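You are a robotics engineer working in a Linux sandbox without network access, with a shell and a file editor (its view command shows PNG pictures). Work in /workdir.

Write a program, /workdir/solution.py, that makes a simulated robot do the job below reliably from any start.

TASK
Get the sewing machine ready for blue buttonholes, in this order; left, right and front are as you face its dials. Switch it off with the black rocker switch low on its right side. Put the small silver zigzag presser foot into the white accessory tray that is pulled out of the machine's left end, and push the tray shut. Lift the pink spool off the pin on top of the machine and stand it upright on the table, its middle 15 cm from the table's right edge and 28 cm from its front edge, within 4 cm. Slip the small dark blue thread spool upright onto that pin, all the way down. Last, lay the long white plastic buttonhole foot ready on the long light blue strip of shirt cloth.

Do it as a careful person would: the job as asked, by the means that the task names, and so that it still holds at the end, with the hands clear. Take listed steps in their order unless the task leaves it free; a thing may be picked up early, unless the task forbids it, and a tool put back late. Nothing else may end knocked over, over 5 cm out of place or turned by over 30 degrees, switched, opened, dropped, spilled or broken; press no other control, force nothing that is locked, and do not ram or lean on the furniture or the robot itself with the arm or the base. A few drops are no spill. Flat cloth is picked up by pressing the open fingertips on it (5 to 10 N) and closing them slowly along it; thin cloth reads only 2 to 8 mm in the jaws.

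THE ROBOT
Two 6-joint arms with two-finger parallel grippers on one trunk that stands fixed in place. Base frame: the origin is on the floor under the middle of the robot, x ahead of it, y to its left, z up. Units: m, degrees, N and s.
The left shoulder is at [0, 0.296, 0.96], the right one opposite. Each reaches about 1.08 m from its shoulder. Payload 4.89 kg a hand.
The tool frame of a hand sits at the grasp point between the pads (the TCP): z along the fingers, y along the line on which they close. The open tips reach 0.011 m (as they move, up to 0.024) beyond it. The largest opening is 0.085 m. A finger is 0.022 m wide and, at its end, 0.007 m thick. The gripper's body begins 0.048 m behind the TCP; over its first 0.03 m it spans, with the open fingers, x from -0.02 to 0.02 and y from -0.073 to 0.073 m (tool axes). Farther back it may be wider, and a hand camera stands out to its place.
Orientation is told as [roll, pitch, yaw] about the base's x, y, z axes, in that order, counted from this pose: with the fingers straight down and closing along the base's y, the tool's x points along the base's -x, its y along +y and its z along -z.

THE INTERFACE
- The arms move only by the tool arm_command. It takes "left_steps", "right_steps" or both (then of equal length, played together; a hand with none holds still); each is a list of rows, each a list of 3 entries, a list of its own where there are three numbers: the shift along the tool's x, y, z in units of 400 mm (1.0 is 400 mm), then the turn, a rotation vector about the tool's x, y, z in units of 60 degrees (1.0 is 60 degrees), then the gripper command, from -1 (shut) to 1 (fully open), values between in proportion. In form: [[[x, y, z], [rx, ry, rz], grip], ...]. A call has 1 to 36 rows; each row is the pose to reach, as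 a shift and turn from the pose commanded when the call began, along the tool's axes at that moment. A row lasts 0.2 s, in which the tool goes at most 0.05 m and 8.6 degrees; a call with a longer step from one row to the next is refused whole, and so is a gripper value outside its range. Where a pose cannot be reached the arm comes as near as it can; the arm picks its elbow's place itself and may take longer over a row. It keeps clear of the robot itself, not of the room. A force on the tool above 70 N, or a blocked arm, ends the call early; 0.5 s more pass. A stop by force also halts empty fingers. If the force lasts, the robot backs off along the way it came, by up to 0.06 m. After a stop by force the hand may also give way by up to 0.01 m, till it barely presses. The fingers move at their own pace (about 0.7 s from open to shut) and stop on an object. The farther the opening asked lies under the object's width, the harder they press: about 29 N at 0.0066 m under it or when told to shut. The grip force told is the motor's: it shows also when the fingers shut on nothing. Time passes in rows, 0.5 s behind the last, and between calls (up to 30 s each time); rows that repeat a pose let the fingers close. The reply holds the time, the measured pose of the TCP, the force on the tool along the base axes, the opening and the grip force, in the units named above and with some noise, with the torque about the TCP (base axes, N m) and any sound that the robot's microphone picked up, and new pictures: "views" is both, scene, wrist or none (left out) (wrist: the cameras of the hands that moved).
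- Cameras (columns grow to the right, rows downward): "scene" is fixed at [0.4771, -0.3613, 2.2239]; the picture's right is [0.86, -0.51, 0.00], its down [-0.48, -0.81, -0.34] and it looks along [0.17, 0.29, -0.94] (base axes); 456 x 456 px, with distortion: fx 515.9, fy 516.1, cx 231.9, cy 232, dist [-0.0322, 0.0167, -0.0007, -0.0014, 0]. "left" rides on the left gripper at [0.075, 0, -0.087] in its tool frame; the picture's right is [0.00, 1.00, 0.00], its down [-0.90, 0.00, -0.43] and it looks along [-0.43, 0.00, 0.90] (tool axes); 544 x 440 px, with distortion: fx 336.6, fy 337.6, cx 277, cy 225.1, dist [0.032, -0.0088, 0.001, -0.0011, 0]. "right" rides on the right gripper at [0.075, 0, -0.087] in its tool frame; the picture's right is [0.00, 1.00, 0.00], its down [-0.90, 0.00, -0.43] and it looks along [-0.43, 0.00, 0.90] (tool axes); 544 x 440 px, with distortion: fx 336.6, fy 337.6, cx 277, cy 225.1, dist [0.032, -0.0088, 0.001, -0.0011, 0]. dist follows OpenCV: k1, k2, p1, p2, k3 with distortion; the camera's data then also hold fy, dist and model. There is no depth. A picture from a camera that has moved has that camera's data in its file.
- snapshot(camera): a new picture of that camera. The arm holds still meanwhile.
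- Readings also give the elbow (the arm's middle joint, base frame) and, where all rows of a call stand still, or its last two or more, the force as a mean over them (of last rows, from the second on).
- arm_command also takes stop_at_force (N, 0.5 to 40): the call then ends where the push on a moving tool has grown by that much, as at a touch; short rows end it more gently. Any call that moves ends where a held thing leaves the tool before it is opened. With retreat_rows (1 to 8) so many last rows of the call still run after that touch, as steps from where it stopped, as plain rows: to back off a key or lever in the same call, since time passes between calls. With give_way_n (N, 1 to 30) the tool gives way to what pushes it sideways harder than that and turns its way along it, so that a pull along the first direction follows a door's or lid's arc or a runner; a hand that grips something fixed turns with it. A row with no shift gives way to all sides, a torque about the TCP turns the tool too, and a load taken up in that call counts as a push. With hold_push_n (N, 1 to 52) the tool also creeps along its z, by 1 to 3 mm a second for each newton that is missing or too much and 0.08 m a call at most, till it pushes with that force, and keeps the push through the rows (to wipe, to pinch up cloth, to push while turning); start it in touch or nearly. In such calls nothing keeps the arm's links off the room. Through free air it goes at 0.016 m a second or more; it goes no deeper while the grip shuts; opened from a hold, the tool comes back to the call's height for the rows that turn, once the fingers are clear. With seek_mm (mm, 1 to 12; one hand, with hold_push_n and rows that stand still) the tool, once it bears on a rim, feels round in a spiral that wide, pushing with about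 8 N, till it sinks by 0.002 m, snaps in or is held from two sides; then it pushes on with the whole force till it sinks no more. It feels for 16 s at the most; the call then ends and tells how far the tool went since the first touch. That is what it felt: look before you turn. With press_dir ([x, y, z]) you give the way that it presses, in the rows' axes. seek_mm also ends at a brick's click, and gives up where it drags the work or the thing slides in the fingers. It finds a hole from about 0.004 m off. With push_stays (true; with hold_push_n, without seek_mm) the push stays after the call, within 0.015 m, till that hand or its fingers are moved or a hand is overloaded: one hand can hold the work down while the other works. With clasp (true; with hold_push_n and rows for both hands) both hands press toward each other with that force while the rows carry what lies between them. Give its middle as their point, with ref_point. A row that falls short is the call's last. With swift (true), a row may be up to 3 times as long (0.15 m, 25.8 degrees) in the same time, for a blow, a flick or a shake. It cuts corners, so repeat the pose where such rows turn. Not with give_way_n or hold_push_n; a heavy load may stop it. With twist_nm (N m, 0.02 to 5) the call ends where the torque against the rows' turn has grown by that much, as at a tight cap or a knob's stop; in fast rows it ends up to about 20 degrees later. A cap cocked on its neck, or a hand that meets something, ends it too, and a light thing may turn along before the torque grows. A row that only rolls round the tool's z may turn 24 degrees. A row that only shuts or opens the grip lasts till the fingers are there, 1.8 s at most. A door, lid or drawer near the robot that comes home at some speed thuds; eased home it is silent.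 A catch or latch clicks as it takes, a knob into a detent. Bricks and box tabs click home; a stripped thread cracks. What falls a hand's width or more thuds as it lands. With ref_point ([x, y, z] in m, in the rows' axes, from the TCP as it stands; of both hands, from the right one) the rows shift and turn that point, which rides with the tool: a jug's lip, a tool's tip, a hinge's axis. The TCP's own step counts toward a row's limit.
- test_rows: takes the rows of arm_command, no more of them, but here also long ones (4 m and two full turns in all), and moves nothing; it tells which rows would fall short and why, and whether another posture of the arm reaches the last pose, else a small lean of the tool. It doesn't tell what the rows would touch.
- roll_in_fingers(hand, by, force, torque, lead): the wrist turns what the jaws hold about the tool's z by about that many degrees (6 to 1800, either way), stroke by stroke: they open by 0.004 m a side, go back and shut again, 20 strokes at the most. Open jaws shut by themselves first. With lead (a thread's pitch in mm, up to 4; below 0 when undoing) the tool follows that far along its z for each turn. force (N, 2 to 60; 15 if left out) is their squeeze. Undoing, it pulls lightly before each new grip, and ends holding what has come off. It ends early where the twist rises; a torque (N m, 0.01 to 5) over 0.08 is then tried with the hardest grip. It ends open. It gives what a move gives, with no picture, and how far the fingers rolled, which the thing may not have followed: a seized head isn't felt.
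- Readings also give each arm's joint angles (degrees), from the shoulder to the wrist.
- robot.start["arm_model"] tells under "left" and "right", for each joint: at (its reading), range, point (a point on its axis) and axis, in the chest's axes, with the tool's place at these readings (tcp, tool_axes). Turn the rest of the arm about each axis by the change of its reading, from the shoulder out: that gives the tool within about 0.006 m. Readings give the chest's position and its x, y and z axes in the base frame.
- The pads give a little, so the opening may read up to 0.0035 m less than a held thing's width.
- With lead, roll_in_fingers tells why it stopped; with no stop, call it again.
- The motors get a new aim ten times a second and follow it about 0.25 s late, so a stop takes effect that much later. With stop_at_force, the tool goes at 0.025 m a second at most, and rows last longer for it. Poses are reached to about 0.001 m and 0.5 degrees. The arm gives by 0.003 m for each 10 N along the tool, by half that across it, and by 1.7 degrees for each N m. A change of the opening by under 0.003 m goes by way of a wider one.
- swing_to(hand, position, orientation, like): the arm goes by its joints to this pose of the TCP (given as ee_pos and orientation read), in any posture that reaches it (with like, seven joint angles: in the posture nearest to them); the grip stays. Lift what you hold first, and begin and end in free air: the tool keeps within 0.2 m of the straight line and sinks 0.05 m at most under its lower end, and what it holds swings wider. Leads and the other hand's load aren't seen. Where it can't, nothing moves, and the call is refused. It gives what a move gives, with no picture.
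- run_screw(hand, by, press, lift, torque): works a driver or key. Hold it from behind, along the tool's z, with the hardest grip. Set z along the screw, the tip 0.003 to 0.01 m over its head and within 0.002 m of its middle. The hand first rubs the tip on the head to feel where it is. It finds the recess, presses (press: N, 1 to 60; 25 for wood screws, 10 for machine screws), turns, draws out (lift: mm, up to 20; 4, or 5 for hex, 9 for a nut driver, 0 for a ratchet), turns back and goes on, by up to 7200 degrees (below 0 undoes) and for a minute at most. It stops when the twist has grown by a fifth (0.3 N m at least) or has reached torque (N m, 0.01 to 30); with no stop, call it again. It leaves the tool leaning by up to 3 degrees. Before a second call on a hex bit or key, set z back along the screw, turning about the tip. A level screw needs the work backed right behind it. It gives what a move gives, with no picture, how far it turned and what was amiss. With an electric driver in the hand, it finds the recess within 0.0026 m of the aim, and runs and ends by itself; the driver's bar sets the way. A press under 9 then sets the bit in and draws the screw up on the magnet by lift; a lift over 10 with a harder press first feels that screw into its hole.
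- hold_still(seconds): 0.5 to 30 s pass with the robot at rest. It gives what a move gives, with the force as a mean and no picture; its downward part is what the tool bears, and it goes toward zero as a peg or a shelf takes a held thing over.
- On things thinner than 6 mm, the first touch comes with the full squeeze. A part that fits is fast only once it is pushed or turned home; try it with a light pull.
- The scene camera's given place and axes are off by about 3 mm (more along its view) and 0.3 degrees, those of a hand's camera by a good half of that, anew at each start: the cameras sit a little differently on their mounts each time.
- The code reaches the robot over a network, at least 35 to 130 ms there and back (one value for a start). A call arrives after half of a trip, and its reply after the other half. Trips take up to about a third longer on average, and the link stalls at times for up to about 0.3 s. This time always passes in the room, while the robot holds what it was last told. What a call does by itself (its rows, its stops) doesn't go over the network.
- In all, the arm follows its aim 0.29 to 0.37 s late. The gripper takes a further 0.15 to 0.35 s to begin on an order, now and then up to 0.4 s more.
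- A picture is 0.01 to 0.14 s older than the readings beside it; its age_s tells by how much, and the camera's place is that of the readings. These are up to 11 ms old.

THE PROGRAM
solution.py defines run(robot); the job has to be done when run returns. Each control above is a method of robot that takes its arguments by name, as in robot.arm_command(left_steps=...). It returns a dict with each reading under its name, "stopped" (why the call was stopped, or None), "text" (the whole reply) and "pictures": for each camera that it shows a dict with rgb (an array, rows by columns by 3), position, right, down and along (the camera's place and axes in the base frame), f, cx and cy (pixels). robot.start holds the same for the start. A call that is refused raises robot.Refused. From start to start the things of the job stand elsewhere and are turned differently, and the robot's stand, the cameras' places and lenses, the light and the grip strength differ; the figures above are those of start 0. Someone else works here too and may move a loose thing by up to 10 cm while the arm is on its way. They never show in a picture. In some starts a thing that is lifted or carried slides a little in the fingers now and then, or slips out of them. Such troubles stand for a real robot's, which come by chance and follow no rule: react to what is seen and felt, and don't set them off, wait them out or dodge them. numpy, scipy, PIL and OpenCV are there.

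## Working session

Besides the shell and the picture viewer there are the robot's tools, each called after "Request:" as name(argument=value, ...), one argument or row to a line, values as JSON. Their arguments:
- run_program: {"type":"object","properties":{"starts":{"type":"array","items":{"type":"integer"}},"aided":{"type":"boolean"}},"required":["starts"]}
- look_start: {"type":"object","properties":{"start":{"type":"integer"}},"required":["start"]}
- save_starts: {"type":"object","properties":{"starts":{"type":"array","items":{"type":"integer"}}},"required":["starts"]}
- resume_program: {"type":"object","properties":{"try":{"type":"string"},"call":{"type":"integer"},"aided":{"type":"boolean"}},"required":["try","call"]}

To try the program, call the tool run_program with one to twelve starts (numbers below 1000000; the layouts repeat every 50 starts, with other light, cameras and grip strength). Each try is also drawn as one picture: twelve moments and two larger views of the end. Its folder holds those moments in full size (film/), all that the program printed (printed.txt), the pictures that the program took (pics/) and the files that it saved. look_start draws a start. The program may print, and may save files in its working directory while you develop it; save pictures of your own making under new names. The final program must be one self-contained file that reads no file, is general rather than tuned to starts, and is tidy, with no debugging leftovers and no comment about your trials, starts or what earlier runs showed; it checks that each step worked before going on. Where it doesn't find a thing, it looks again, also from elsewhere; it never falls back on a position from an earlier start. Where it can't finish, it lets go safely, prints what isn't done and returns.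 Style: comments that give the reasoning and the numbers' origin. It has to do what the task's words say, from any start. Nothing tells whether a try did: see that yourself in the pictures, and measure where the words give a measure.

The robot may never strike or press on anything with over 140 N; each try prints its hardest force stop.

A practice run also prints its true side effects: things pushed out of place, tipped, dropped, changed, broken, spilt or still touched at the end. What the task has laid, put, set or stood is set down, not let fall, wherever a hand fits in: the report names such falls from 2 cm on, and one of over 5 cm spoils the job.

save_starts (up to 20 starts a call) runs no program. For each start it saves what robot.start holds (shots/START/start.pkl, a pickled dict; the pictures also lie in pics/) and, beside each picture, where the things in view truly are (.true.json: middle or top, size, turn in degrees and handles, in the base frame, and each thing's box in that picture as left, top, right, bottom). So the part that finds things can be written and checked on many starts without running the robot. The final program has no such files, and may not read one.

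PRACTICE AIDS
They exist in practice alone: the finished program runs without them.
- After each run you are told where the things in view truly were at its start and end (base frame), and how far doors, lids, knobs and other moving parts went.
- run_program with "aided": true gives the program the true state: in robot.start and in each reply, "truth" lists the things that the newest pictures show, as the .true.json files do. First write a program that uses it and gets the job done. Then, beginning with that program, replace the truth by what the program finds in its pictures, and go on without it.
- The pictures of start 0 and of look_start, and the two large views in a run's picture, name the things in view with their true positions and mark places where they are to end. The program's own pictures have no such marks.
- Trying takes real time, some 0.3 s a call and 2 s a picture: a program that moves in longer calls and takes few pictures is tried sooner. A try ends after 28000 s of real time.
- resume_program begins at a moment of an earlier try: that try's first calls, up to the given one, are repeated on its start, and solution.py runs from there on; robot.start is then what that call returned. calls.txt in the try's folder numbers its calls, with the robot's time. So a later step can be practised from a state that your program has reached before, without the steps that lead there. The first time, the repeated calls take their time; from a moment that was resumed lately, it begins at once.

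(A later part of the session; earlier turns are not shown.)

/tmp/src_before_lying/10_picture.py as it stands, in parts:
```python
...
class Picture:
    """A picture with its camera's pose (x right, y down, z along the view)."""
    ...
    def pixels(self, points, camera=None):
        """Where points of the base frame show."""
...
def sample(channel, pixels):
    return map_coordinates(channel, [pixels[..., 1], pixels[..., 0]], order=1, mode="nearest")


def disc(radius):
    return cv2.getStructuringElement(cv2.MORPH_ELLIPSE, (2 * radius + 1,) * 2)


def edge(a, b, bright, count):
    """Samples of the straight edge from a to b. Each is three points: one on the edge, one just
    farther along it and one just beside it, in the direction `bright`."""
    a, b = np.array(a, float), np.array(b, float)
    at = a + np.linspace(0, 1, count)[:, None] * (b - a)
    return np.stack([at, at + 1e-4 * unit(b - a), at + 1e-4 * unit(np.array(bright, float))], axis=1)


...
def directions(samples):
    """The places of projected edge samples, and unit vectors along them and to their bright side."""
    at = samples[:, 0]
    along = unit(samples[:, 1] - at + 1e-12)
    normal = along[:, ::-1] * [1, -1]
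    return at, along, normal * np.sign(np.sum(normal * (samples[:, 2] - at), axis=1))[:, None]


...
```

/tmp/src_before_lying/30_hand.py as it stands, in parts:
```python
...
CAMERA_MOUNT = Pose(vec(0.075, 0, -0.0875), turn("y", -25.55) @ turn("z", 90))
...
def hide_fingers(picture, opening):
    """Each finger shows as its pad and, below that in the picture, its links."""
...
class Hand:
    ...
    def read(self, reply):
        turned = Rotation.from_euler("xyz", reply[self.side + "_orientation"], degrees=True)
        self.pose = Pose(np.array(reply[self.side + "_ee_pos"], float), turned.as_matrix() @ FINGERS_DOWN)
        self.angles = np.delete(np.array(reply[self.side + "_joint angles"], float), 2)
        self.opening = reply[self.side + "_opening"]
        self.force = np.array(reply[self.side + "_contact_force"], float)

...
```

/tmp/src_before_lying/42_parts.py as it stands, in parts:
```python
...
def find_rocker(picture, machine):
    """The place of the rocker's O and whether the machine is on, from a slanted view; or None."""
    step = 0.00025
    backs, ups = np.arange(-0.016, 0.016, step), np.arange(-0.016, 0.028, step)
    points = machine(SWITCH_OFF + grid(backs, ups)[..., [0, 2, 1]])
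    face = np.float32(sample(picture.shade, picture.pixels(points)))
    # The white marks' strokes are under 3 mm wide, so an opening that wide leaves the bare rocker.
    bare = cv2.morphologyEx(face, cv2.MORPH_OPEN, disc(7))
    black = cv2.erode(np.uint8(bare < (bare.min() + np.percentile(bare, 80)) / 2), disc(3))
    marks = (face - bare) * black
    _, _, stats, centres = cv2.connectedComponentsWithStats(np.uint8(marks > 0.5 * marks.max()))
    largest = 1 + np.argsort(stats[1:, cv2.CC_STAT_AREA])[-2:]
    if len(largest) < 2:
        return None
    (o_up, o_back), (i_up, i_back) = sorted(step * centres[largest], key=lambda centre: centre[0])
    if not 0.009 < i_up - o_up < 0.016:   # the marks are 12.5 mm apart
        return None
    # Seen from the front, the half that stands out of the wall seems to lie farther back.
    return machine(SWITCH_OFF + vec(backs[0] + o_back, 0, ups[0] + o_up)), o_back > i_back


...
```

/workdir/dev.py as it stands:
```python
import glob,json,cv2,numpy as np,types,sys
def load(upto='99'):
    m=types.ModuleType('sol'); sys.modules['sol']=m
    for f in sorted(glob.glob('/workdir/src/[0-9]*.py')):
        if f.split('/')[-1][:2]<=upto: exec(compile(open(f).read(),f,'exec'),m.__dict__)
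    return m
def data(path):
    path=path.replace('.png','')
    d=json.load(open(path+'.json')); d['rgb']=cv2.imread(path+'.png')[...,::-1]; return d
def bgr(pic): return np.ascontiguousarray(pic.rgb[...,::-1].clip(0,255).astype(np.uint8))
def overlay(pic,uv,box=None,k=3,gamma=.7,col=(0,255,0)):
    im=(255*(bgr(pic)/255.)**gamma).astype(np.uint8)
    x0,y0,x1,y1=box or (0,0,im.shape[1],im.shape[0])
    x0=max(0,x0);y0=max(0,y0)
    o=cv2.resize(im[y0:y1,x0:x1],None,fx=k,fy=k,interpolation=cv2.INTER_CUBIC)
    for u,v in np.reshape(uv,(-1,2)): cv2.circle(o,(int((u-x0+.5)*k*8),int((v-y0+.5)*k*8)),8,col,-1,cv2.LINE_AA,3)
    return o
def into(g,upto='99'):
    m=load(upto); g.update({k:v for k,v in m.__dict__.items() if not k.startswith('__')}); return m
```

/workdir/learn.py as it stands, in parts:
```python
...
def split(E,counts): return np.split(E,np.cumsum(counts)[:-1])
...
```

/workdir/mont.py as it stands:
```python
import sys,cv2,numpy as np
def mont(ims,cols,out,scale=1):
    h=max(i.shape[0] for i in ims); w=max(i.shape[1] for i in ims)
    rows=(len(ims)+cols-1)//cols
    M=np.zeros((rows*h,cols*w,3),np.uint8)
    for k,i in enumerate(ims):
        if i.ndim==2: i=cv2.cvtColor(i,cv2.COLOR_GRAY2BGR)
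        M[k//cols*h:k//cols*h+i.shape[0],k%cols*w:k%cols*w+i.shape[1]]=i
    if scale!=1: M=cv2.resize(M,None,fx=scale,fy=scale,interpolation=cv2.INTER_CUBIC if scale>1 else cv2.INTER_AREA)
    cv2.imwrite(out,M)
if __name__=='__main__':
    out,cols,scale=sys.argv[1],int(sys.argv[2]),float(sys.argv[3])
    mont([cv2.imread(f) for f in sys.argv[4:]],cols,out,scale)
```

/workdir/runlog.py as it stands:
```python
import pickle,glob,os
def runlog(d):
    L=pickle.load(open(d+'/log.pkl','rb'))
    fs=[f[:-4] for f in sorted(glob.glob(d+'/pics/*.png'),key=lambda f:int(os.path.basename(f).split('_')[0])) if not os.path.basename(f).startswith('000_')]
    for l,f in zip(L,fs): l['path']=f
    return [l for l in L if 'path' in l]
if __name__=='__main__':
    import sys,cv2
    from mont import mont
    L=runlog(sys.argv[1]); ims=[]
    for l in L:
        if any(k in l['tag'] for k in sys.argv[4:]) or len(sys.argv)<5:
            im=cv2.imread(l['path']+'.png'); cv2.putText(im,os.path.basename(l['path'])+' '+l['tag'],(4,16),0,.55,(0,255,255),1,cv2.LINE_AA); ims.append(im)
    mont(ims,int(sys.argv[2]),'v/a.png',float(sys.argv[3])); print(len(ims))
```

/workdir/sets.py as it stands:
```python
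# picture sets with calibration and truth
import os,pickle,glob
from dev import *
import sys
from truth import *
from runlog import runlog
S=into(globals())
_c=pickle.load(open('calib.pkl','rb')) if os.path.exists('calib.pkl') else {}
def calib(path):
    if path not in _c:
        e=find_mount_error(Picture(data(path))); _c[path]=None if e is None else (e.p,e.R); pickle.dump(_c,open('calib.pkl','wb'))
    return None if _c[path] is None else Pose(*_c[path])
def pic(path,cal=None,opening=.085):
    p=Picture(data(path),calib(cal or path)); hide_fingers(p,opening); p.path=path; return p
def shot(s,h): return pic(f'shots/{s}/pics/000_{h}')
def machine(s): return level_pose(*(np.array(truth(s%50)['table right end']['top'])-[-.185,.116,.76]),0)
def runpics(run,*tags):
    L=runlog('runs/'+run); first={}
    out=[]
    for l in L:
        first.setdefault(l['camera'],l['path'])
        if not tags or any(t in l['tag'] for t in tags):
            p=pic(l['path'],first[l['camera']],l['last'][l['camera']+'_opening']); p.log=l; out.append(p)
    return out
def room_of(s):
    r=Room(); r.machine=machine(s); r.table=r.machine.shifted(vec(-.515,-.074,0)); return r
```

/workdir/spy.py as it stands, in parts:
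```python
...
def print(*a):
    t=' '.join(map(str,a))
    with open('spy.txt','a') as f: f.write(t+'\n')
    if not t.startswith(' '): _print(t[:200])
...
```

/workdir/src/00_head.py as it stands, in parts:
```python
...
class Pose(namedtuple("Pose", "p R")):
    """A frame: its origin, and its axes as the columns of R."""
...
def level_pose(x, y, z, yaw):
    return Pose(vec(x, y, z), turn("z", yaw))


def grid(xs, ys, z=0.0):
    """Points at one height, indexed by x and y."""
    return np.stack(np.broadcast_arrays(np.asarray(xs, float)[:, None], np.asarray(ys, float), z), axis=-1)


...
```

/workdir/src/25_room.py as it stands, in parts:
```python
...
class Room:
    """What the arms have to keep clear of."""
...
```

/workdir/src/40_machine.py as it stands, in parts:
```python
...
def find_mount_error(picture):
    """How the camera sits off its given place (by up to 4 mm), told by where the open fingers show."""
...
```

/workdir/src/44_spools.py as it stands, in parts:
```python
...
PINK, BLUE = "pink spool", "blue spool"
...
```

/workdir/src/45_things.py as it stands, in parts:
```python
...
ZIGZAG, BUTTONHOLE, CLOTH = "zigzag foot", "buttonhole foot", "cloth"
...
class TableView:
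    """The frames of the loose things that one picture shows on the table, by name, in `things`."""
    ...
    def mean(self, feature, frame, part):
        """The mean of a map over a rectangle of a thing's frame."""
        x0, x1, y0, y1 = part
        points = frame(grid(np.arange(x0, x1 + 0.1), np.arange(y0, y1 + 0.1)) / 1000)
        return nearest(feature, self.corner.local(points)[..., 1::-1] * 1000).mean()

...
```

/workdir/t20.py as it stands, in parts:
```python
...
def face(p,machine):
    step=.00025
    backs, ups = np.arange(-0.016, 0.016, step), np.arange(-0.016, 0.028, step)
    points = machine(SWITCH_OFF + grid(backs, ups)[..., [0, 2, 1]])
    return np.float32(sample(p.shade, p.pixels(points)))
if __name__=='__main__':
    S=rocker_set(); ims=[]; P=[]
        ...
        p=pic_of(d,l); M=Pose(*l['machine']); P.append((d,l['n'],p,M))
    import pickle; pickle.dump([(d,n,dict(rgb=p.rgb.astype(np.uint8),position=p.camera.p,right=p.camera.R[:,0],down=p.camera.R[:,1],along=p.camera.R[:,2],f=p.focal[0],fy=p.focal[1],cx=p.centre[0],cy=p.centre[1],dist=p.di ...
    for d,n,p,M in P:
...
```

View /workdir/v/a.png

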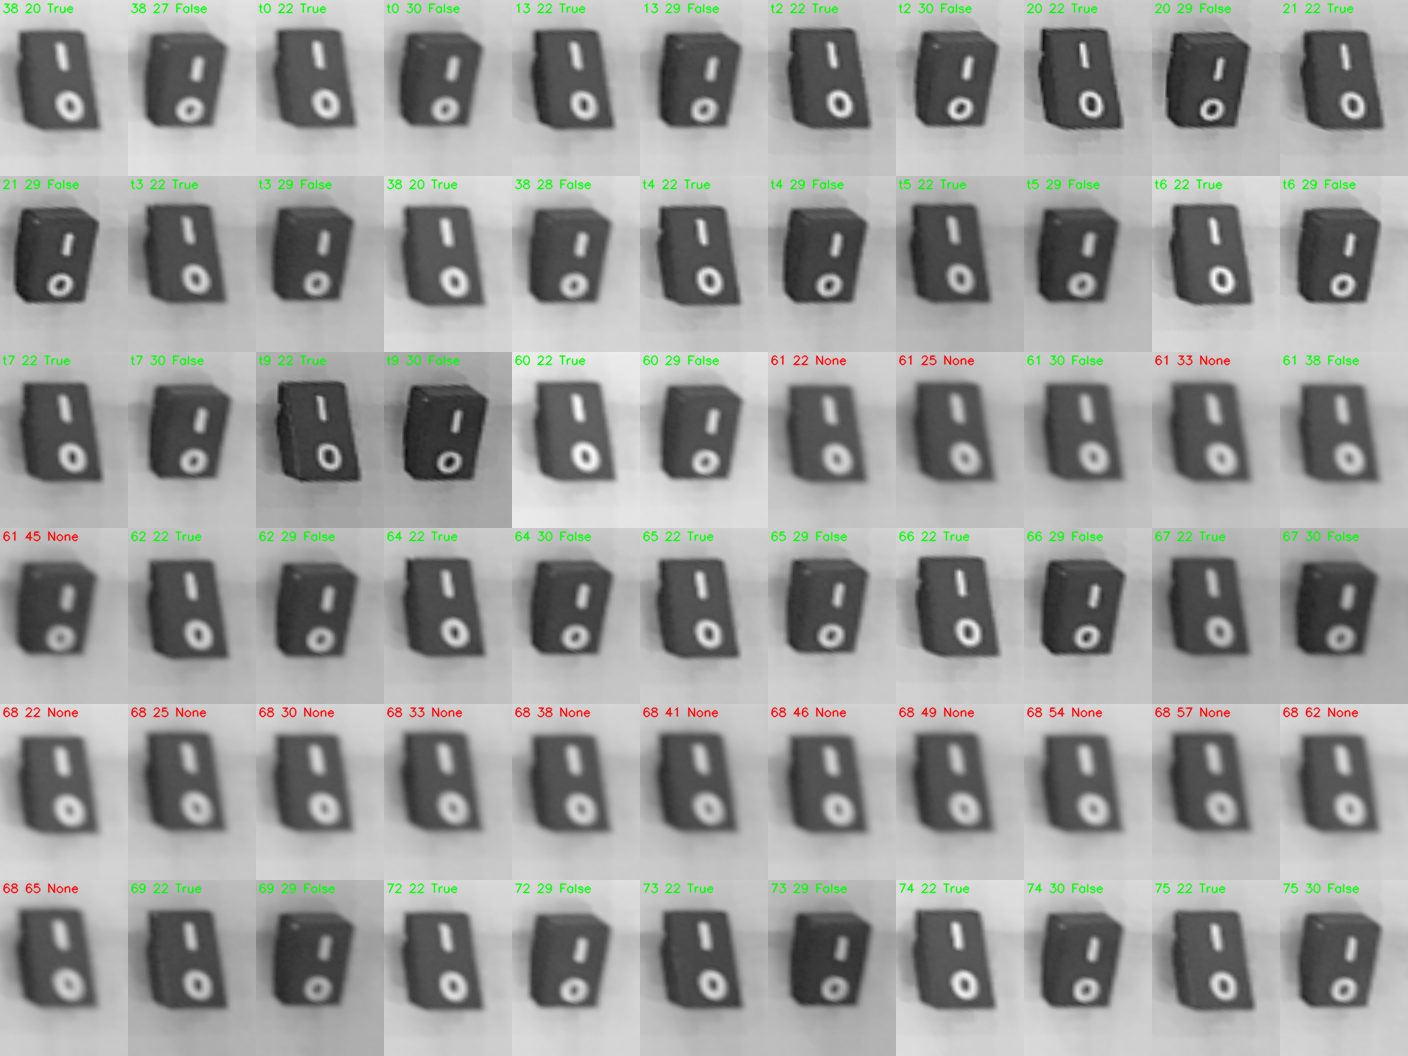

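```bash
cd /workdir; python3 - <<'E'
s=open('src/42_parts.py').read()
a=s.index("    # The white marks' strokes"); b=s.index("    largest = 1 + np.argsort")
s=s[:a]+'''    # The rocker is the black patch on the white wall, and the marks are the bright islands in it.
    black = face < (face.min() + np.percentile(face, 80)) / 2
    rocker = np.zeros(face.shape, np.uint8)
    cv2.fillConvexPoly(rocker, cv2.convexHull(cv2.findNonZero(np.uint8(black))), 1)
    marks = (face - np.median(face[black])) * cv2.erode(rocker, disc(4))
    _, _, stats, centres = cv2.connectedComponentsWithStats(np.uint8(marks > 0.5 * marks.max()))
'''+s[b:]
open('src/42_parts.py','w').write(s)
E
cat > t21.py <<'E'
from dev import *
import pickle
m=into(globals())
def degrade(d,s,noise,rng):
    d=dict(d); im=np.float32(d['rgb'])
    if s: im=cv2.GaussianBlur(im,(0,0),s)
    d['rgb']=np.clip(im+rng.normal(0,noise,im.shape),0,255); return d
def blur_of(d):
    """sigma of the edge blur, from the finger pads' inner edges"""
    p=Picture(d); me=find_mount_error(p) or Pose(np.zeros(3),np.eye(3))
    e=np.concatenate([edge((-0.011, s * 0.04274, -0.02), (-0.011, s * 0.04274, 0.004), (0, -s, 0), 30) for s in(-1,1)])
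    at,al,n=directions(p.pixels(e,CAMERA_MOUNT@me)); o=np.arange(-7,7.01,.25)
    pr=sample(p.grey,at[:,None]+o[:,None]*n[:,None]); st=pr[:,-4:].mean(1)-pr[:,:4].mean(1); ok=st>40
    if ok.sum()<8: return np.nan
    sl=np.max((pr[:,4:]-pr[:,:-4]),axis=1)
    return np.median(st[ok]/sl[ok])/2.5066
if __name__=='__main__':
    P=pickle.load(open('rocker.pkl','rb')); rng=np.random.default_rng(0)
    for s,nz in((0,0),(.8,2),(1.2,3),(1.6,4)):
        out=[]
        for d,n,dd,M in P:
            M=Pose(*M); r=find_rocker(Picture(degrade(dd,s,nz,rng)),M)
            out.append('-' if r is None else 'I' if r[1] else 'o')
        print(s,''.join(out))
    for side in('left','right'):
        b={int(f.split('/')[1]):blur_of(data(f)) for f in glob.glob(f'shots/*/pics/*{side}.png')}
        b.update({int(f.split('/')[1].split('start')[1]):blur_of(data(f)) for f in glob.glob(f'runs/025*/pics/000_{side}.png')})
        v=np.array(list(b.values())); print(side,np.isnan(v).sum(),np.nanpercentile(v,[0,25,50,75,90,100]).round(2),[(k,round(b[k],2)) for k in sorted((k for k in b if b[k]==b[k]),key=b.get)[-7:]],b[61],b[68])
E
python3 t21.py
```

```text
0 IoIoIoIoIoIoIoIoIoIoIoIoIoIoIIIIIoIoIoIoIoIoIIIIIIIIIIIIIoIoIoIoIo
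0.8 IoIoIoIoIoIoIoIoIoIoIoIoIoIoIIIIIoIoIoIoIoIoIIIIIIIIIIIIIoIoIoIoIo
1.2 IoIoIoIoIoIoIoIoIoIoIoIoIoIoIIIIIoIoIoIoIoIoIIIIIIIIIIIIIoIoIoIoIo
1.6 IoIoIoIoIoIoIoIoIoIoIoIoIoIoIIIIIoIoIoIoIoIoIIIIIIIIIIIIIoIoIoIoIo
left 0 [0.24 0.63 0.74 0.91 1.01 1.46] [(21, np.float32(1.05)), (13, np.float32(1.08)), (32, np.float32(1.08)), (61, np.float32(1.1)), (7, np.float32(1.13)), (42, np.float32(1.18)), (67, np.float32(1.46))] 1.1016778 0.8466691
right 0 [0.51 0.63 0.78 0.87 1.07 1.18] [(49, np.float32(1.1)), (40, np.float32(1.1)), (17, np.float32(1.12)), (53, np.float32(1.12)), (68, np.float32(1.15)), (35, np.float32(1.15)), (34, np.float32(1.18))] 1.0786823 1.1517369
```

```bash
cd /workdir; grep -h bin_change runs/025_*/spy.txt | tr -s ' ' | cut -d' ' -f4 | tr '\n' ' '; python3 - <<'E'
import cv2,numpy as np
from runlog import runlog
from mont import mont
ims=[]
for d in('runs/025_start69','runs/025_start61','runs/025_start75'):
    L=runlog(d)
    A=[l for l in L if 'look_at_tray' in l['tag']][0]; B=[l for l in L if 'foot_in_tray' in l['tag']][-1]
    for l in (A,B): ims.append(cv2.imread(l['path']+'.png'))
mont(ims,2,'v/a.png',0.9)
E
```

```text
0.0 0.00079525 0.0008292499999999999 0.0005845 0.0008742499999999999 0.0010967499999999999 0.0010355 0.00135775 0.00086425 0.0009075 0.0009645 0.000583 
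```

View /workdir/v/a.png

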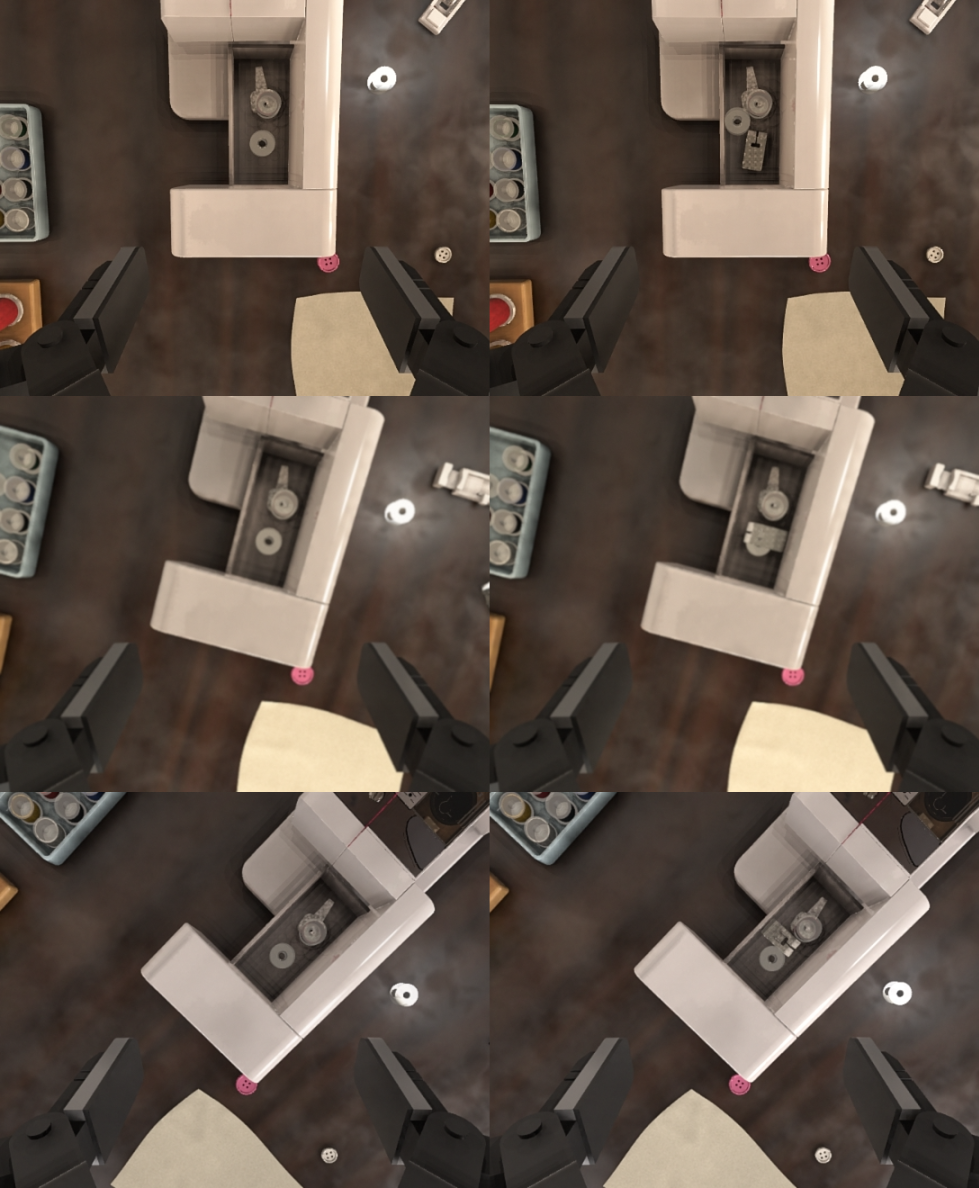

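```bash
cd /workdir; python3 - <<'E'
import glob,re
for d in sorted(glob.glob('runs/016_*')+glob.glob('runs/020_*')+glob.glob('runs/025_*')):
    L=[re.sub(' +',' ',l.strip()) for l in open(d+'/spy.txt')]
    i=0
    for i,l in enumerate(L):
        if l.endswith('take_foot') and i+1<len(L) and L[i+1].endswith('stow_zigzag_foot'):
            out=[]
            for k in L[i-1:i+9]:
                m=re.match(r'(\d+) ([\d.]+) [lr] (\d+) .*?\[([\d., -]+)\] .* w ([\d.-]+)',k)
                if m: out.append(f"{float(m[2])-float(L[i].split()[1]):.1f}s z{float(m[4].split(',')[2]):.3f} w{float(m[5])*1000:.1f}")
                if k.startswith('Trouble'): out.append('SLIP'); break
            print(d[5:],' | '.join(out[:7]))
E
```

```text
016_start0 -1.1s z0.784 w16.0 | 0.0s z0.784 w16.0 | 1.6s z0.853 w16.0 | 6.8s z0.886 w16.0 | 8.0s z0.887 w16.0 | 9.1s z0.889 w16.0 | 10.2s z0.890 w16.0
016_start13 -1.2s z0.784 w16.1 | 0.0s z0.784 w16.1 | 1.6s z0.853 w16.1 | 5.0s z0.889 w16.1 | 6.2s z0.889 w16.1 | 13.9s z0.824 w16.1 | 15.1s z0.826 w16.1
016_start2 -1.3s z0.784 w15.6 | 0.0s z0.784 w15.6 | 1.5s z0.854 w15.6 | 5.7s z0.891 w0.0 | SLIP
016_start2 -1.1s z0.785 w15.4 | 0.0s z0.785 w9.0 | 1.4s z0.854 w8.4 | 5.8s z0.889 w8.4 | 6.8s z0.889 w8.4 | 15.0s z0.820 w8.4 | 16.0s z0.821 w8.4
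016_start20 -1.1s z0.784 w15.9 | 0.0s z0.784 w15.9 | 1.5s z0.854 w15.9 | 8.7s z0.889 w15.9 | 9.8s z0.889 w15.9 | 17.2s z0.826 w15.9 | 18.3s z0.827 w15.9
016_start21 -1.3s z0.784 w15.4 | 0.0s z0.784 w15.4 | 1.6s z0.854 w15.4 | 6.5s z0.887 w15.4 | 7.7s z0.890 w15.4 | 15.3s z0.826 w15.4 | 16.4s z0.827 w15.4
016_start3 -1.1s z0.784 w16.2 | 0.0s z0.784 w16.2 | 1.5s z0.852 w16.2 | 8.0s z0.888 w16.2 | 9.2s z0.889 w16.2 | 16.9s z0.826 w16.2 | 18.0s z0.827 w16.2
016_start38 -1.5s z0.784 w16.2 | 0.0s z0.784 w16.2 | 1.5s z0.854 w16.2 | 8.0s z0.891 w16.2 | 9.1s z0.889 w16.2 | 10.2s z0.888 w16.2 | 17.5s z0.826 w16.2
016_start4 -1.4s z0.784 w16.0 | 0.0s z0.784 w16.0 | 1.6s z0.853 w16.0 | 5.9s z0.889 w16.0 | 7.1s z0.887 w16.0 | 8.2s z0.889 w16.0 | 15.7s z0.827 w16.0
016_start5 -1.3s z0.784 w16.1 | 0.0s z0.784 w16.1 | 1.5s z0.854 w16.1 | 6.2s z0.888 w16.1 | 7.3s z0.888 w16.1 | 14.6s z0.827 w16.1 | 15.7s z0.828 w16.1
016_start6 -1.1s z0.784 w15.9 | 0.0s z0.784 w15.9 | 1.5s z0.853 w15.9 | 5.7s z0.889 w15.9 | 6.8s z0.889 w15.9 | 14.2s z0.826 w15.9 | 15.3s z0.827 w15.9
016_start7 -1.3s z0.784 w16.0 | 0.0s z0.784 w15.5 | 1.5s z0.854 w15.5 | 8.2s z0.885 w15.5 | 9.3s z0.888 w15.5 | 10.4s z0.888 w15.5 | 17.9s z0.825 w15.5
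016_start9 -1.3s z0.784 w16.1 | 0.0s z0.784 w16.1 | 1.5s z0.856 w16.1 | 5.7s z0.887 w16.1 | 6.8s z0.888 w16.1 | 7.9s z0.890 w16.1 | 9.0s z0.889 w16.1
020_start60 -0.9s z0.784 w16.1 | 0.0s z0.784 w16.1 | 1.5s z0.854 w16.1 | 8.0s z0.934 w0.1 | SLIP
020_start60 -1.6s z0.784 w16.1 | 0.0s z0.784 w16.1 | 1.5s z0.853 w16.1 | 5.9s z0.888 w16.1 | 7.0s z0.889 w16.1 | 8.1s z0.888 w16.1 | 15.5s z0.826 w16.1
025_start61 -1.2s z0.784 w15.5 | 0.0s z0.784 w15.3 | 1.7s z0.851 w0.0 | SLIP
025_start61 -1.0s z0.784 w16.0 | 0.0s z0.784 w16.0 | 1.5s z0.853 w16.0 | 5.8s z0.889 w16.0 | 6.8s z0.889 w16.0 | 14.2s z0.826 w16.0 | 15.3s z0.827 w16.0
025_start62 -2.1s z0.784 w15.3 | 0.0s z0.785 w8.7 | 1.4s z0.854 w8.7 | 5.0s z0.888 w8.3 | 6.1s z0.888 w8.3 | 7.2s z0.889 w8.3 | 8.2s z0.889 w8.3
025_start64 -1.4s z0.784 w16.0 | 0.0s z0.784 w16.0 | 1.5s z0.853 w16.0 | 4.9s z0.888 w16.0 | 6.0s z0.889 w16.0 | 13.5s z0.825 w16.0 | 14.6s z0.827 w16.0
025_start65 -1.1s z0.784 w16.4 | 0.0s z0.784 w16.4 | 1.4s z0.854 w16.4 | 6.4s z0.889 w16.4 | 7.4s z0.889 w16.4 | 15.1s z0.825 w16.4 | 16.2s z0.826 w16.4
025_start66 -1.6s z0.785 w14.6 | 0.0s z0.785 w8.3 | 1.5s z0.853 w8.3 | 8.1s z0.888 w8.3 | 9.3s z0.888 w8.3 | 10.4s z0.889 w8.3 | 18.5s z0.821 w8.3
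025_start67 -1.3s z0.784 w15.9 | 0.0s z0.784 w15.9 | 1.5s z0.853 w15.9 | 8.5s z0.886 w15.9 | 9.7s z0.888 w15.9 | 17.2s z0.826 w15.9 | 18.3s z0.827 w15.9
025_start69 -1.3s z0.784 w15.6 | 0.0s z0.784 w15.6 | 1.6s z0.853 w14.7 | 7.3s z0.889 w0.0 | SLIP
025_start72 -1.3s z0.785 w15.4 | 0.0s z0.785 w14.8 | 1.5s z0.853 w15.1 | 7.9s z0.886 w15.1 | 9.0s z0.889 w15.1 | 17.0s z0.821 w15.1 | 18.1s z0.822 w15.1
025_start73 -1.4s z0.784 w15.9 | 0.0s z0.784 w15.9 | 1.6s z0.854 w15.9 | 5.2s z0.888 w15.9 | 6.4s z0.889 w15.9 | 14.0s z0.825 w15.9 | 15.1s z0.826 w15.9
025_start74 -1.4s z0.784 w16.1 | 0.0s z0.784 w16.1 | 1.5s z0.854 w16.1 | 8.2s z0.889 w16.1 | 9.4s z0.889 w16.1 | 10.6s z0.889 w16.1 | 18.1s z0.824 w16.1
025_start75 -1.1s z0.785 w14.8 | 0.0s z0.785 w9.1 | 1.6s z0.853 w8.1 | 8.2s z0.884 w8.1 | 9.4s z0.887 w8.1 | 10.5s z0.889 w8.1 | 11.7s z0.889 w8.1
```

```bash
cd /workdir; python3 - <<'E'
import glob,re,pickle,cv2,numpy as np
from dev import *
from runlog import runlog
from mont import mont
m=into(globals())
T={61:39,62:-118,64:92,65:158,66:17,67:-145,69:-32,72:-170,73:80,74:-157,75:6}
ims=[]
for d in sorted(glob.glob('runs/016_*')+glob.glob('runs/025_*')):
    L=[re.sub(' +',' ',l.strip()) for l in open(d+'/spy.txt')]; st=int(d.split('start')[1]); R=runlog(d)
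    for i,l in enumerate(L):
        if l.endswith('take_foot') and i+1<len(L) and L[i+1].endswith('stow_zigzag_foot'):
            P=[re.match(r'(\d+) ([\d.]+) [lr] (\d+) .*?(\[[\d., -]+\]) (\[[\d., -]+\]) F (\[[\d., -]+\]) w ([\d.-]+)',k) for k in L[i-2:i+2]]
            n=int(P[0][1]); s=[r for r in R if r['n']<n][-1]
            ty=T.get(st) if '025' in d else [t['yaw'] for t in s['truth'] if 'zigzag' in t['name']][0]
            o=eval(P[1][5]); print(d[5:],'rel',round((o[2]-ty+180)%360-180),'rp',o[:2],' | '.join(f"z{eval(p[4])[2]*1000-760:.1f} F{eval(p[6])[2]} w{float(p[7])*1000:.1f}" for p in P[:3]),float(P[3][7])*1000)
            if '025' in d:
                p=Picture(data(s['path'])); tcp=np.array(eval(P[1][4])); c=p.pixels(np.array([*tcp[:2],.763])).astype(int)
                im=overlay(p,[],(c[0]-50,c[1]-60,c[0]+50,c[1]+40),k=2); cv2.putText(im,f"{st} {float(P[1][7])*1000:.1f} {float(P[3][7])*1000:.1f}",(2,14),0,.5,(0,255,255),1,cv2.LINE_AA); ims.append(im)
mont(ims,6,'v/a.png',1.0)
E
```

```text
016_start0 rel -90 rp [-0.4, 0.0] z23.6 F-0.4 w29.9 | z24.4 F1.8 w16.0 | z24.4 F2.2 w16.0 16.0
016_start13 rel -90 rp [0.2, 0.1] z23.6 F-0.1 w30.5 | z23.9 F2.9 w16.1 | z24.0 F2.9 w16.1 16.1
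016_start2 rel 90 rp [0.0, -0.1] z23.4 F1.0 w30.4 | z24.4 F2.3 w15.6 | z24.4 F3.3 w15.6 15.6
016_start2 rel 90 rp [0.0, -0.1] z23.4 F0.4 w30.3 | z24.7 F2.7 w15.4 | z25.5 F5.1 w9.0 8.4
016_start20 rel -90 rp [0.0, -0.1] z23.4 F0.2 w29.7 | z24.2 F3.4 w15.9 | z24.2 F3.6 w15.9 15.9
016_start21 rel 90 rp [0.0, 0.0] z23.6 F0.3 w29.9 | z24.3 F3.0 w15.4 | z24.4 F2.9 w15.4 15.4
016_start3 rel -90 rp [-0.3, 0.2] z23.5 F-0.8 w29.7 | z24.2 F2.9 w16.2 | z24.3 F2.8 w16.2 16.2
016_start38 rel -90 rp [0.1, 0.0] z23.6 F-0.6 w30.6 | z24.3 F2.4 w16.2 | z24.3 F4.3 w16.2 16.2
016_start4 rel -90 rp [0.0, -0.1] z23.5 F-0.2 w29.7 | z24.3 F2.1 w16.0 | z24.3 F4.2 w16.0 16.0
016_start5 rel -90 rp [0.0, 0.0] z23.7 F-0.4 w30.1 | z24.1 F1.9 w16.1 | z24.1 F2.9 w16.1 16.1
016_start6 rel -90 rp [0.0, -0.1] z23.5 F0.2 w29.8 | z24.3 F3.2 w15.9 | z24.3 F2.5 w15.9 15.9
016_start7 rel 90 rp [-0.3, 0.1] z23.7 F0.7 w29.5 | z24.2 F3.3 w16.0 | z24.2 F3.7 w15.5 15.5
016_start9 rel -90 rp [-0.1, 0.0] z23.5 F0.4 w29.5 | z24.3 F2.9 w16.1 | z24.3 F3.1 w16.1 16.1
025_start61 rel 92 rp [0.0, -0.1] z23.6 F-0.3 w30.0 | z24.4 F2.0 w15.5 | z24.5 F2.6 w15.3 0.0
025_start61 rel 21 rp [0.0, -0.1] z23.8 F0.5 w30.0 | z24.2 F2.6 w16.0 | z24.2 F2.3 w16.0 16.0
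025_start62 rel 91 rp [-0.1, 0.0] z23.6 F0.8 w30.4 | z24.5 F2.8 w15.3 | z25.5 F5.7 w8.7 8.7
025_start64 rel -91 rp [0.0, 0.0] z23.4 F0.5 w29.8 | z24.2 F2.8 w16.0 | z24.2 F2.6 w16.0 16.0
025_start65 rel -89 rp [0.0, 0.0] z23.5 F0.1 w29.6 | z24.1 F3.3 w16.4 | z24.1 F2.7 w16.4 16.400000000000002
025_start66 rel 92 rp [0.1, -0.3] z23.5 F0.5 w30.5 | z24.7 F2.3 w14.6 | z25.5 F4.3 w8.3 8.3
025_start67 rel -91 rp [-0.1, 0.0] z23.4 F0.3 w30.2 | z24.2 F1.9 w15.9 | z24.3 F3.3 w15.9 15.9
025_start69 rel 90 rp [0.1, 0.0] z23.6 F0.5 w29.9 | z24.3 F1.5 w15.6 | z24.3 F2.9 w15.6 14.7
025_start72 rel 90 rp [0.2, 0.0] z23.8 F1.5 w29.3 | z24.6 F1.4 w15.4 | z24.8 F2.9 w14.8 15.100000000000001
025_start73 rel -91 rp [0.1, 0.0] z23.6 F1.1 w29.7 | z24.1 F2.0 w15.9 | z24.1 F2.9 w15.9 15.9
025_start74 rel -92 rp [0.0, -0.1] z23.6 F-0.3 w29.4 | z24.4 F2.1 w16.1 | z24.4 F3.0 w16.1 16.1
025_start75 rel 90 rp [0.1, -0.2] z25.0 F2.1 w15.3 | z25.0 F4.7 w14.8 | z25.3 F8.1 w9.1 8.1
```

View /workdir/v/a.png

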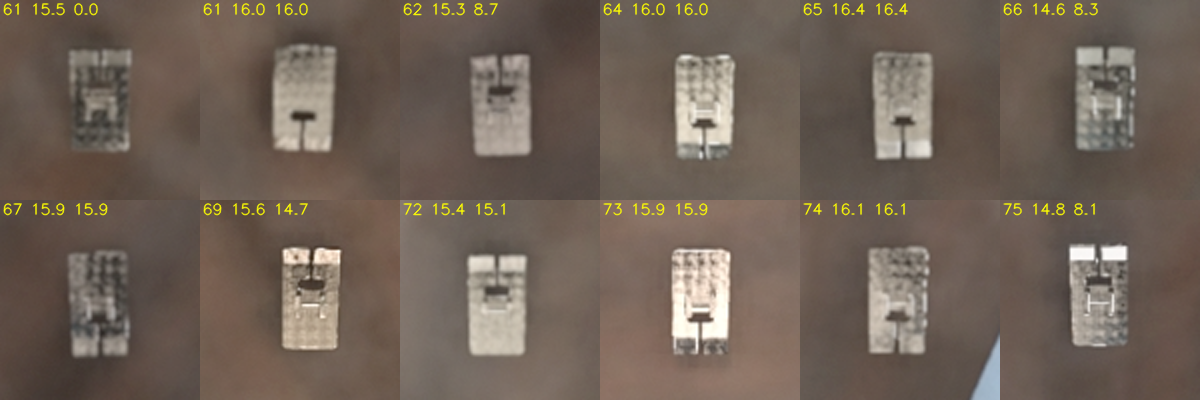

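```bash
cd /workdir; cat zz.py | head -40; cat > t22.py <<'E'
from dev import *
from runlog import runlog
from mont import mont
import pickle,re
m=into(globals())
T={61:39,62:-118,64:92,65:158,66:17,67:-145,69:-32,72:-170,73:80,74:-157,75:6}
if __name__=='__main__':
    out=[]
    for d in sorted(glob.glob('runs/01[36]_*')+glob.glob('runs/025_*')):
        st=int(d.split('start')[1]); me={}
        try: R=runlog(d)
        except Exception: continue
        k=0
        for l in R:
            if l['camera']=='scene': continue
            p=Picture(data(l['path']))
            if l['camera'] not in me or me[l['camera']] is None: me[l['camera']]=find_mount_error(p)
            if not (l['tag'].startswith('stow_zigzag_foot/take_foot')): continue
            if '025' in d:
                if st==61 and l['n']>66: continue
                ty=T.get(st)
            else:
                ts=[t['yaw'] for t in l['truth'] if 'zigzag' in t['name']]
                if not ts: continue
                ty=ts[0]
            p=Picture(data(l['path']),me[l['camera']]); m.hide_fingers(p,.085)
            room=Room(); room.machine=Pose(*l['machine']); room.table=Pose(*l['table'])
            f=TableView(p,room,{ZIGZAG,BUTTONHOLE,BLUE}).things.get(ZIGZAG)
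            if f is None: continue
            if abs((f.yaw-(ty-90)+180)%360-180)>90: f=f@level_pose(0,0,0,180)
            out.append((d,l['n'],l['tag'],l['path'],me[l['camera']] and tuple(me[l['camera']]),tuple(f)))
    pickle.dump(out,open('toes.pkl','wb')); print(len(out))
E
python3 t22.py; python3 - <<'E'
from t22 import *
S=pickle.load(open('toes.pkl','rb')); ims=[]; A=[]
for d,n,tag,path,me,f in S:
    p=Picture(data(path),me and Pose(*me)); f=Pose(*f)
    px=p.pixels(f(grid(np.arange(-20,20,.25)/1000,np.arange(-12,12,.25)/1000,.002)))
    im=np.dstack([sample(p.rgb[...,c],px) for c in(2,1,0)]); A.append(im)
    im=np.uint8(255*(im/255)**.7); cv2.putText(im,d[-2:]+' '+str(n),(2,10),0,.35,(0,255,255),1,cv2.LINE_AA); ims.append(im)
ims.append(np.uint8(np.clip(np.mean(A,0)*1.8,0,255)))
mont(ims,14,'v/a.png',1.0)
E
```

```text
# zigzag dataset: all table pictures with truth
from sets import *
def zz_set(pattern='016_*',tags=('find','take_foot','survey','drag_clear','take_spool','stand_spool')):
    for d in sorted(glob.glob('runs/'+pattern),key=lambda d:int(d.split('start')[1])):
        run=d[5:]
        for p in runpics(run):
            l=p.log
            if l['tag'].split('/')[-1] not in tags or not l['machine']: continue
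            r=Room(); r.machine=Pose(*l['machine']); r.table=Pose(*l['table']) if l['table'] else r.machine.shifted(vec(-.515,-.074,0)); r.tray_out=l['tray_out']
            t=[t for t in l['truth'] or [] if t['name']=='zigzag presser foot' and t['centre'][2]<.775]
            p.run=run; p.room=r; p.zig=t[0] if t else None
            yield p
if __name__=='__main__':
    from mont import mont
    ims=[]
    for p in zz_set():
        if p.zig and p.shows(np.array(p.zig['centre'])) and 'zigzag' in p.log['tag']:
            f=level_pose(*p.zig['centre'][:2],.763,p.zig['yaw']-90)
            g=f(grid(np.arange(-.024,.024,.00025),np.arange(-.03,.03,.00025)))
            im=cv2.remap(bgr(p),np.float32(p.pixels(g)),None,cv2.INTER_CUBIC); im=(255*(im/255.)**.7).astype(np.uint8)
            cv2.putText(im,f"{p.run[9:]} {p.log['tag'].split('/')[-1][:4]} {np.linalg.norm(p.camera.p-f.p):.2f}",(2,12),0,.45,(0,255,255),1,cv2.LINE_AA); ims.append(im)
    print(len(ims),p.zig); mont(ims,7,'v/a.png',1)
60
```

View /workdir/v/a.png

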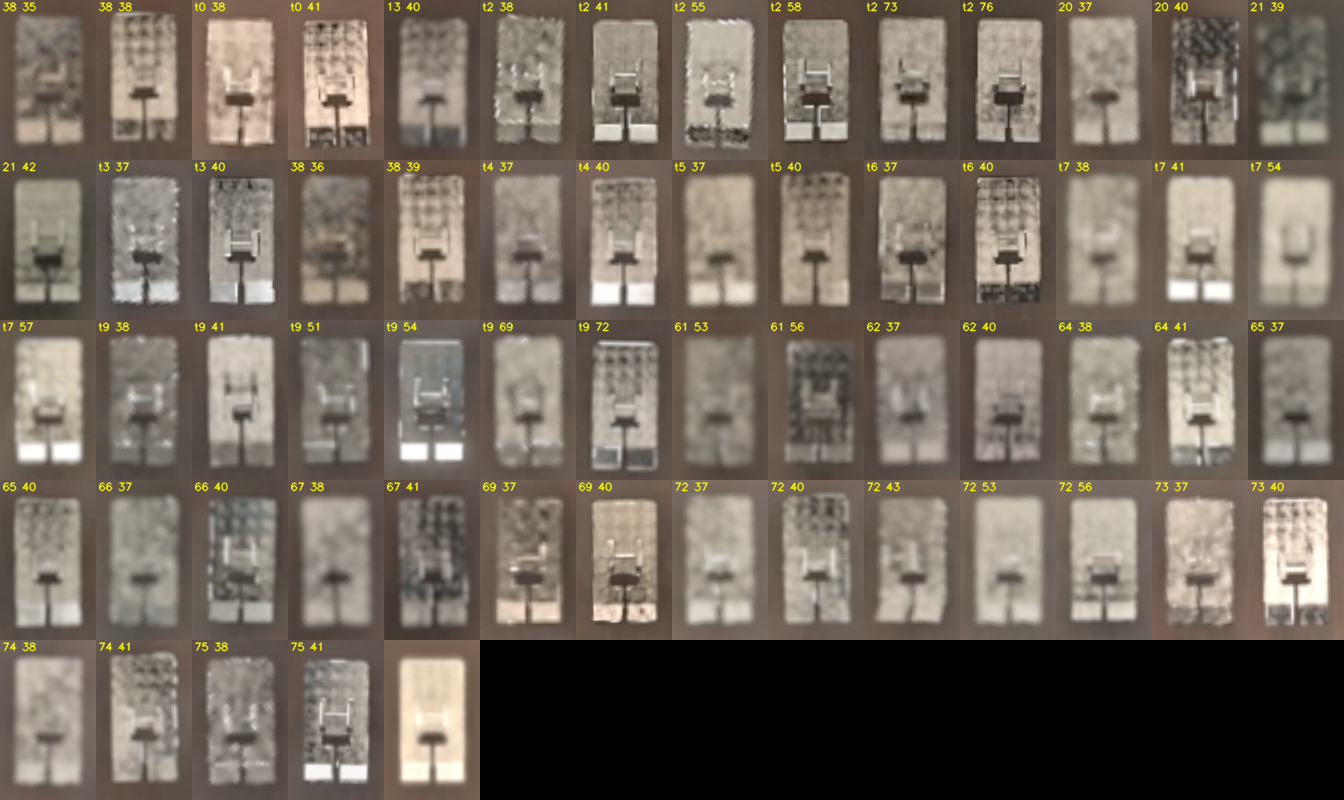

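```bash
cd /workdir; cat > t23.py <<'E'
from t22 import *
from t21 import degrade
S=pickle.load(open('toes.pkl','rb')); rng=np.random.default_rng(0)
def feats(p,f):
    def col(fr,xs,ys): 
        px=p.pixels(fr(grid(np.array(xs)/1000,np.array(ys)/1000,.002)))
        return np.stack([np.log(sample(p.rgb[...,c],px)+10) for c in range(3)],-1)
    ground=np.median(col(f,np.arange(-14,15,2),[-12,12]).reshape(-1,3),0)
    out=[]
    for fr in (f,f@level_pose(0,0,0,180)):
        def un(xs,ys,w=1):
            d=col(fr,xs,ys)-ground; mu=d.mean(-1,keepdims=True); return np.linalg.norm(mu+w*(d-mu),axis=-1)
        def g(xs,ys): return col(fr,xs,ys).mean(-1)
        X=np.arange(7,15,.5); Y=np.arange(-2.5,2.6,.5); r=[]
        for fn in (g,un,lambda a,b:un(a,b,4)):
            slit=max(fn(X,[o-2.5,o+2.5]).mean()-fn(X,[o]).mean() for o in(-.7,0,.7))
            slot=max(fn([x-3,x+3],Y).mean()-fn([x],Y).mean() for x in(3.5,4.5,5.5))
            r+=[slit,slot]
        out.append(r)
    return np.subtract(*out)
for s,nz in((0,0),(.8,2)):
    F=np.array([feats(Picture(degrade(data(path),s,nz,rng),me and Pose(*me)),Pose(*f)) for d,n,tag,path,me,f in S]); near=np.array([t[2].endswith('take_foot') for t in S])
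    for k in range(3):
        for nm,sel in(('near',near),('far',~near)):
            v=F[sel][:,2*k:2*k+2]; print(s,k,nm,np.sort(v[:,0])[:3].round(2),np.sort(v[:,1])[:3].round(2),'sum',np.sort(v.sum(1))[:4].round(2),np.median(v.sum(1)).round(2))
E
python3 t23.py
```

```text
0 0 near [-0.03  0.18  0.19] [0.18 0.27 0.46] sum [0.15 0.78 0.88 0.93] 1.47
0 0 far [0.21 0.24 0.24] [0.18 0.28 0.43] sum [0.55 0.63 0.83 0.87] 1.18
0 1 near [0.11 0.18 0.22] [-0.03  0.01  0.12] sum [0.19 0.37 0.69 0.8 ] 1.37
0 1 far [0.35 0.41 0.42] [-0.08 -0.    0.07] sum [0.54 0.63 0.68 0.72] 1.27
0 2 near [0.16 0.21 0.23] [-0.02  0.07  0.1 ] sum [0.42 0.58 0.7  0.77] 1.36
0 2 far [0.3  0.41 0.41] [-0.02  0.06  0.1 ] sum [0.67 0.69 0.69 0.75] 1.23
0.8 0 near [-0.05  0.1   0.11] [0.14 0.28 0.38] sum [0.09 0.64 0.7  0.79] 1.23
0.8 0 far [0.13 0.16 0.17] [0.12 0.29 0.36] sum [0.38 0.5  0.64 0.65] 0.85
0.8 1 near [0.06 0.16 0.19] [0.1  0.16 0.17] sum [0.29 0.64 0.76 0.87] 1.41
0.8 1 far [0.23 0.27 0.3 ] [0.03 0.05 0.18] sum [0.45 0.47 0.57 0.7 ] 1.17
0.8 2 near [0.09 0.13 0.2 ] [0.15 0.22 0.22] sum [0.31 0.68 0.77 0.78] 1.41
0.8 2 far [0.2  0.26 0.29] [-0.03  0.02  0.12] sum [0.4  0.42 0.52 0.64] 1.09
```

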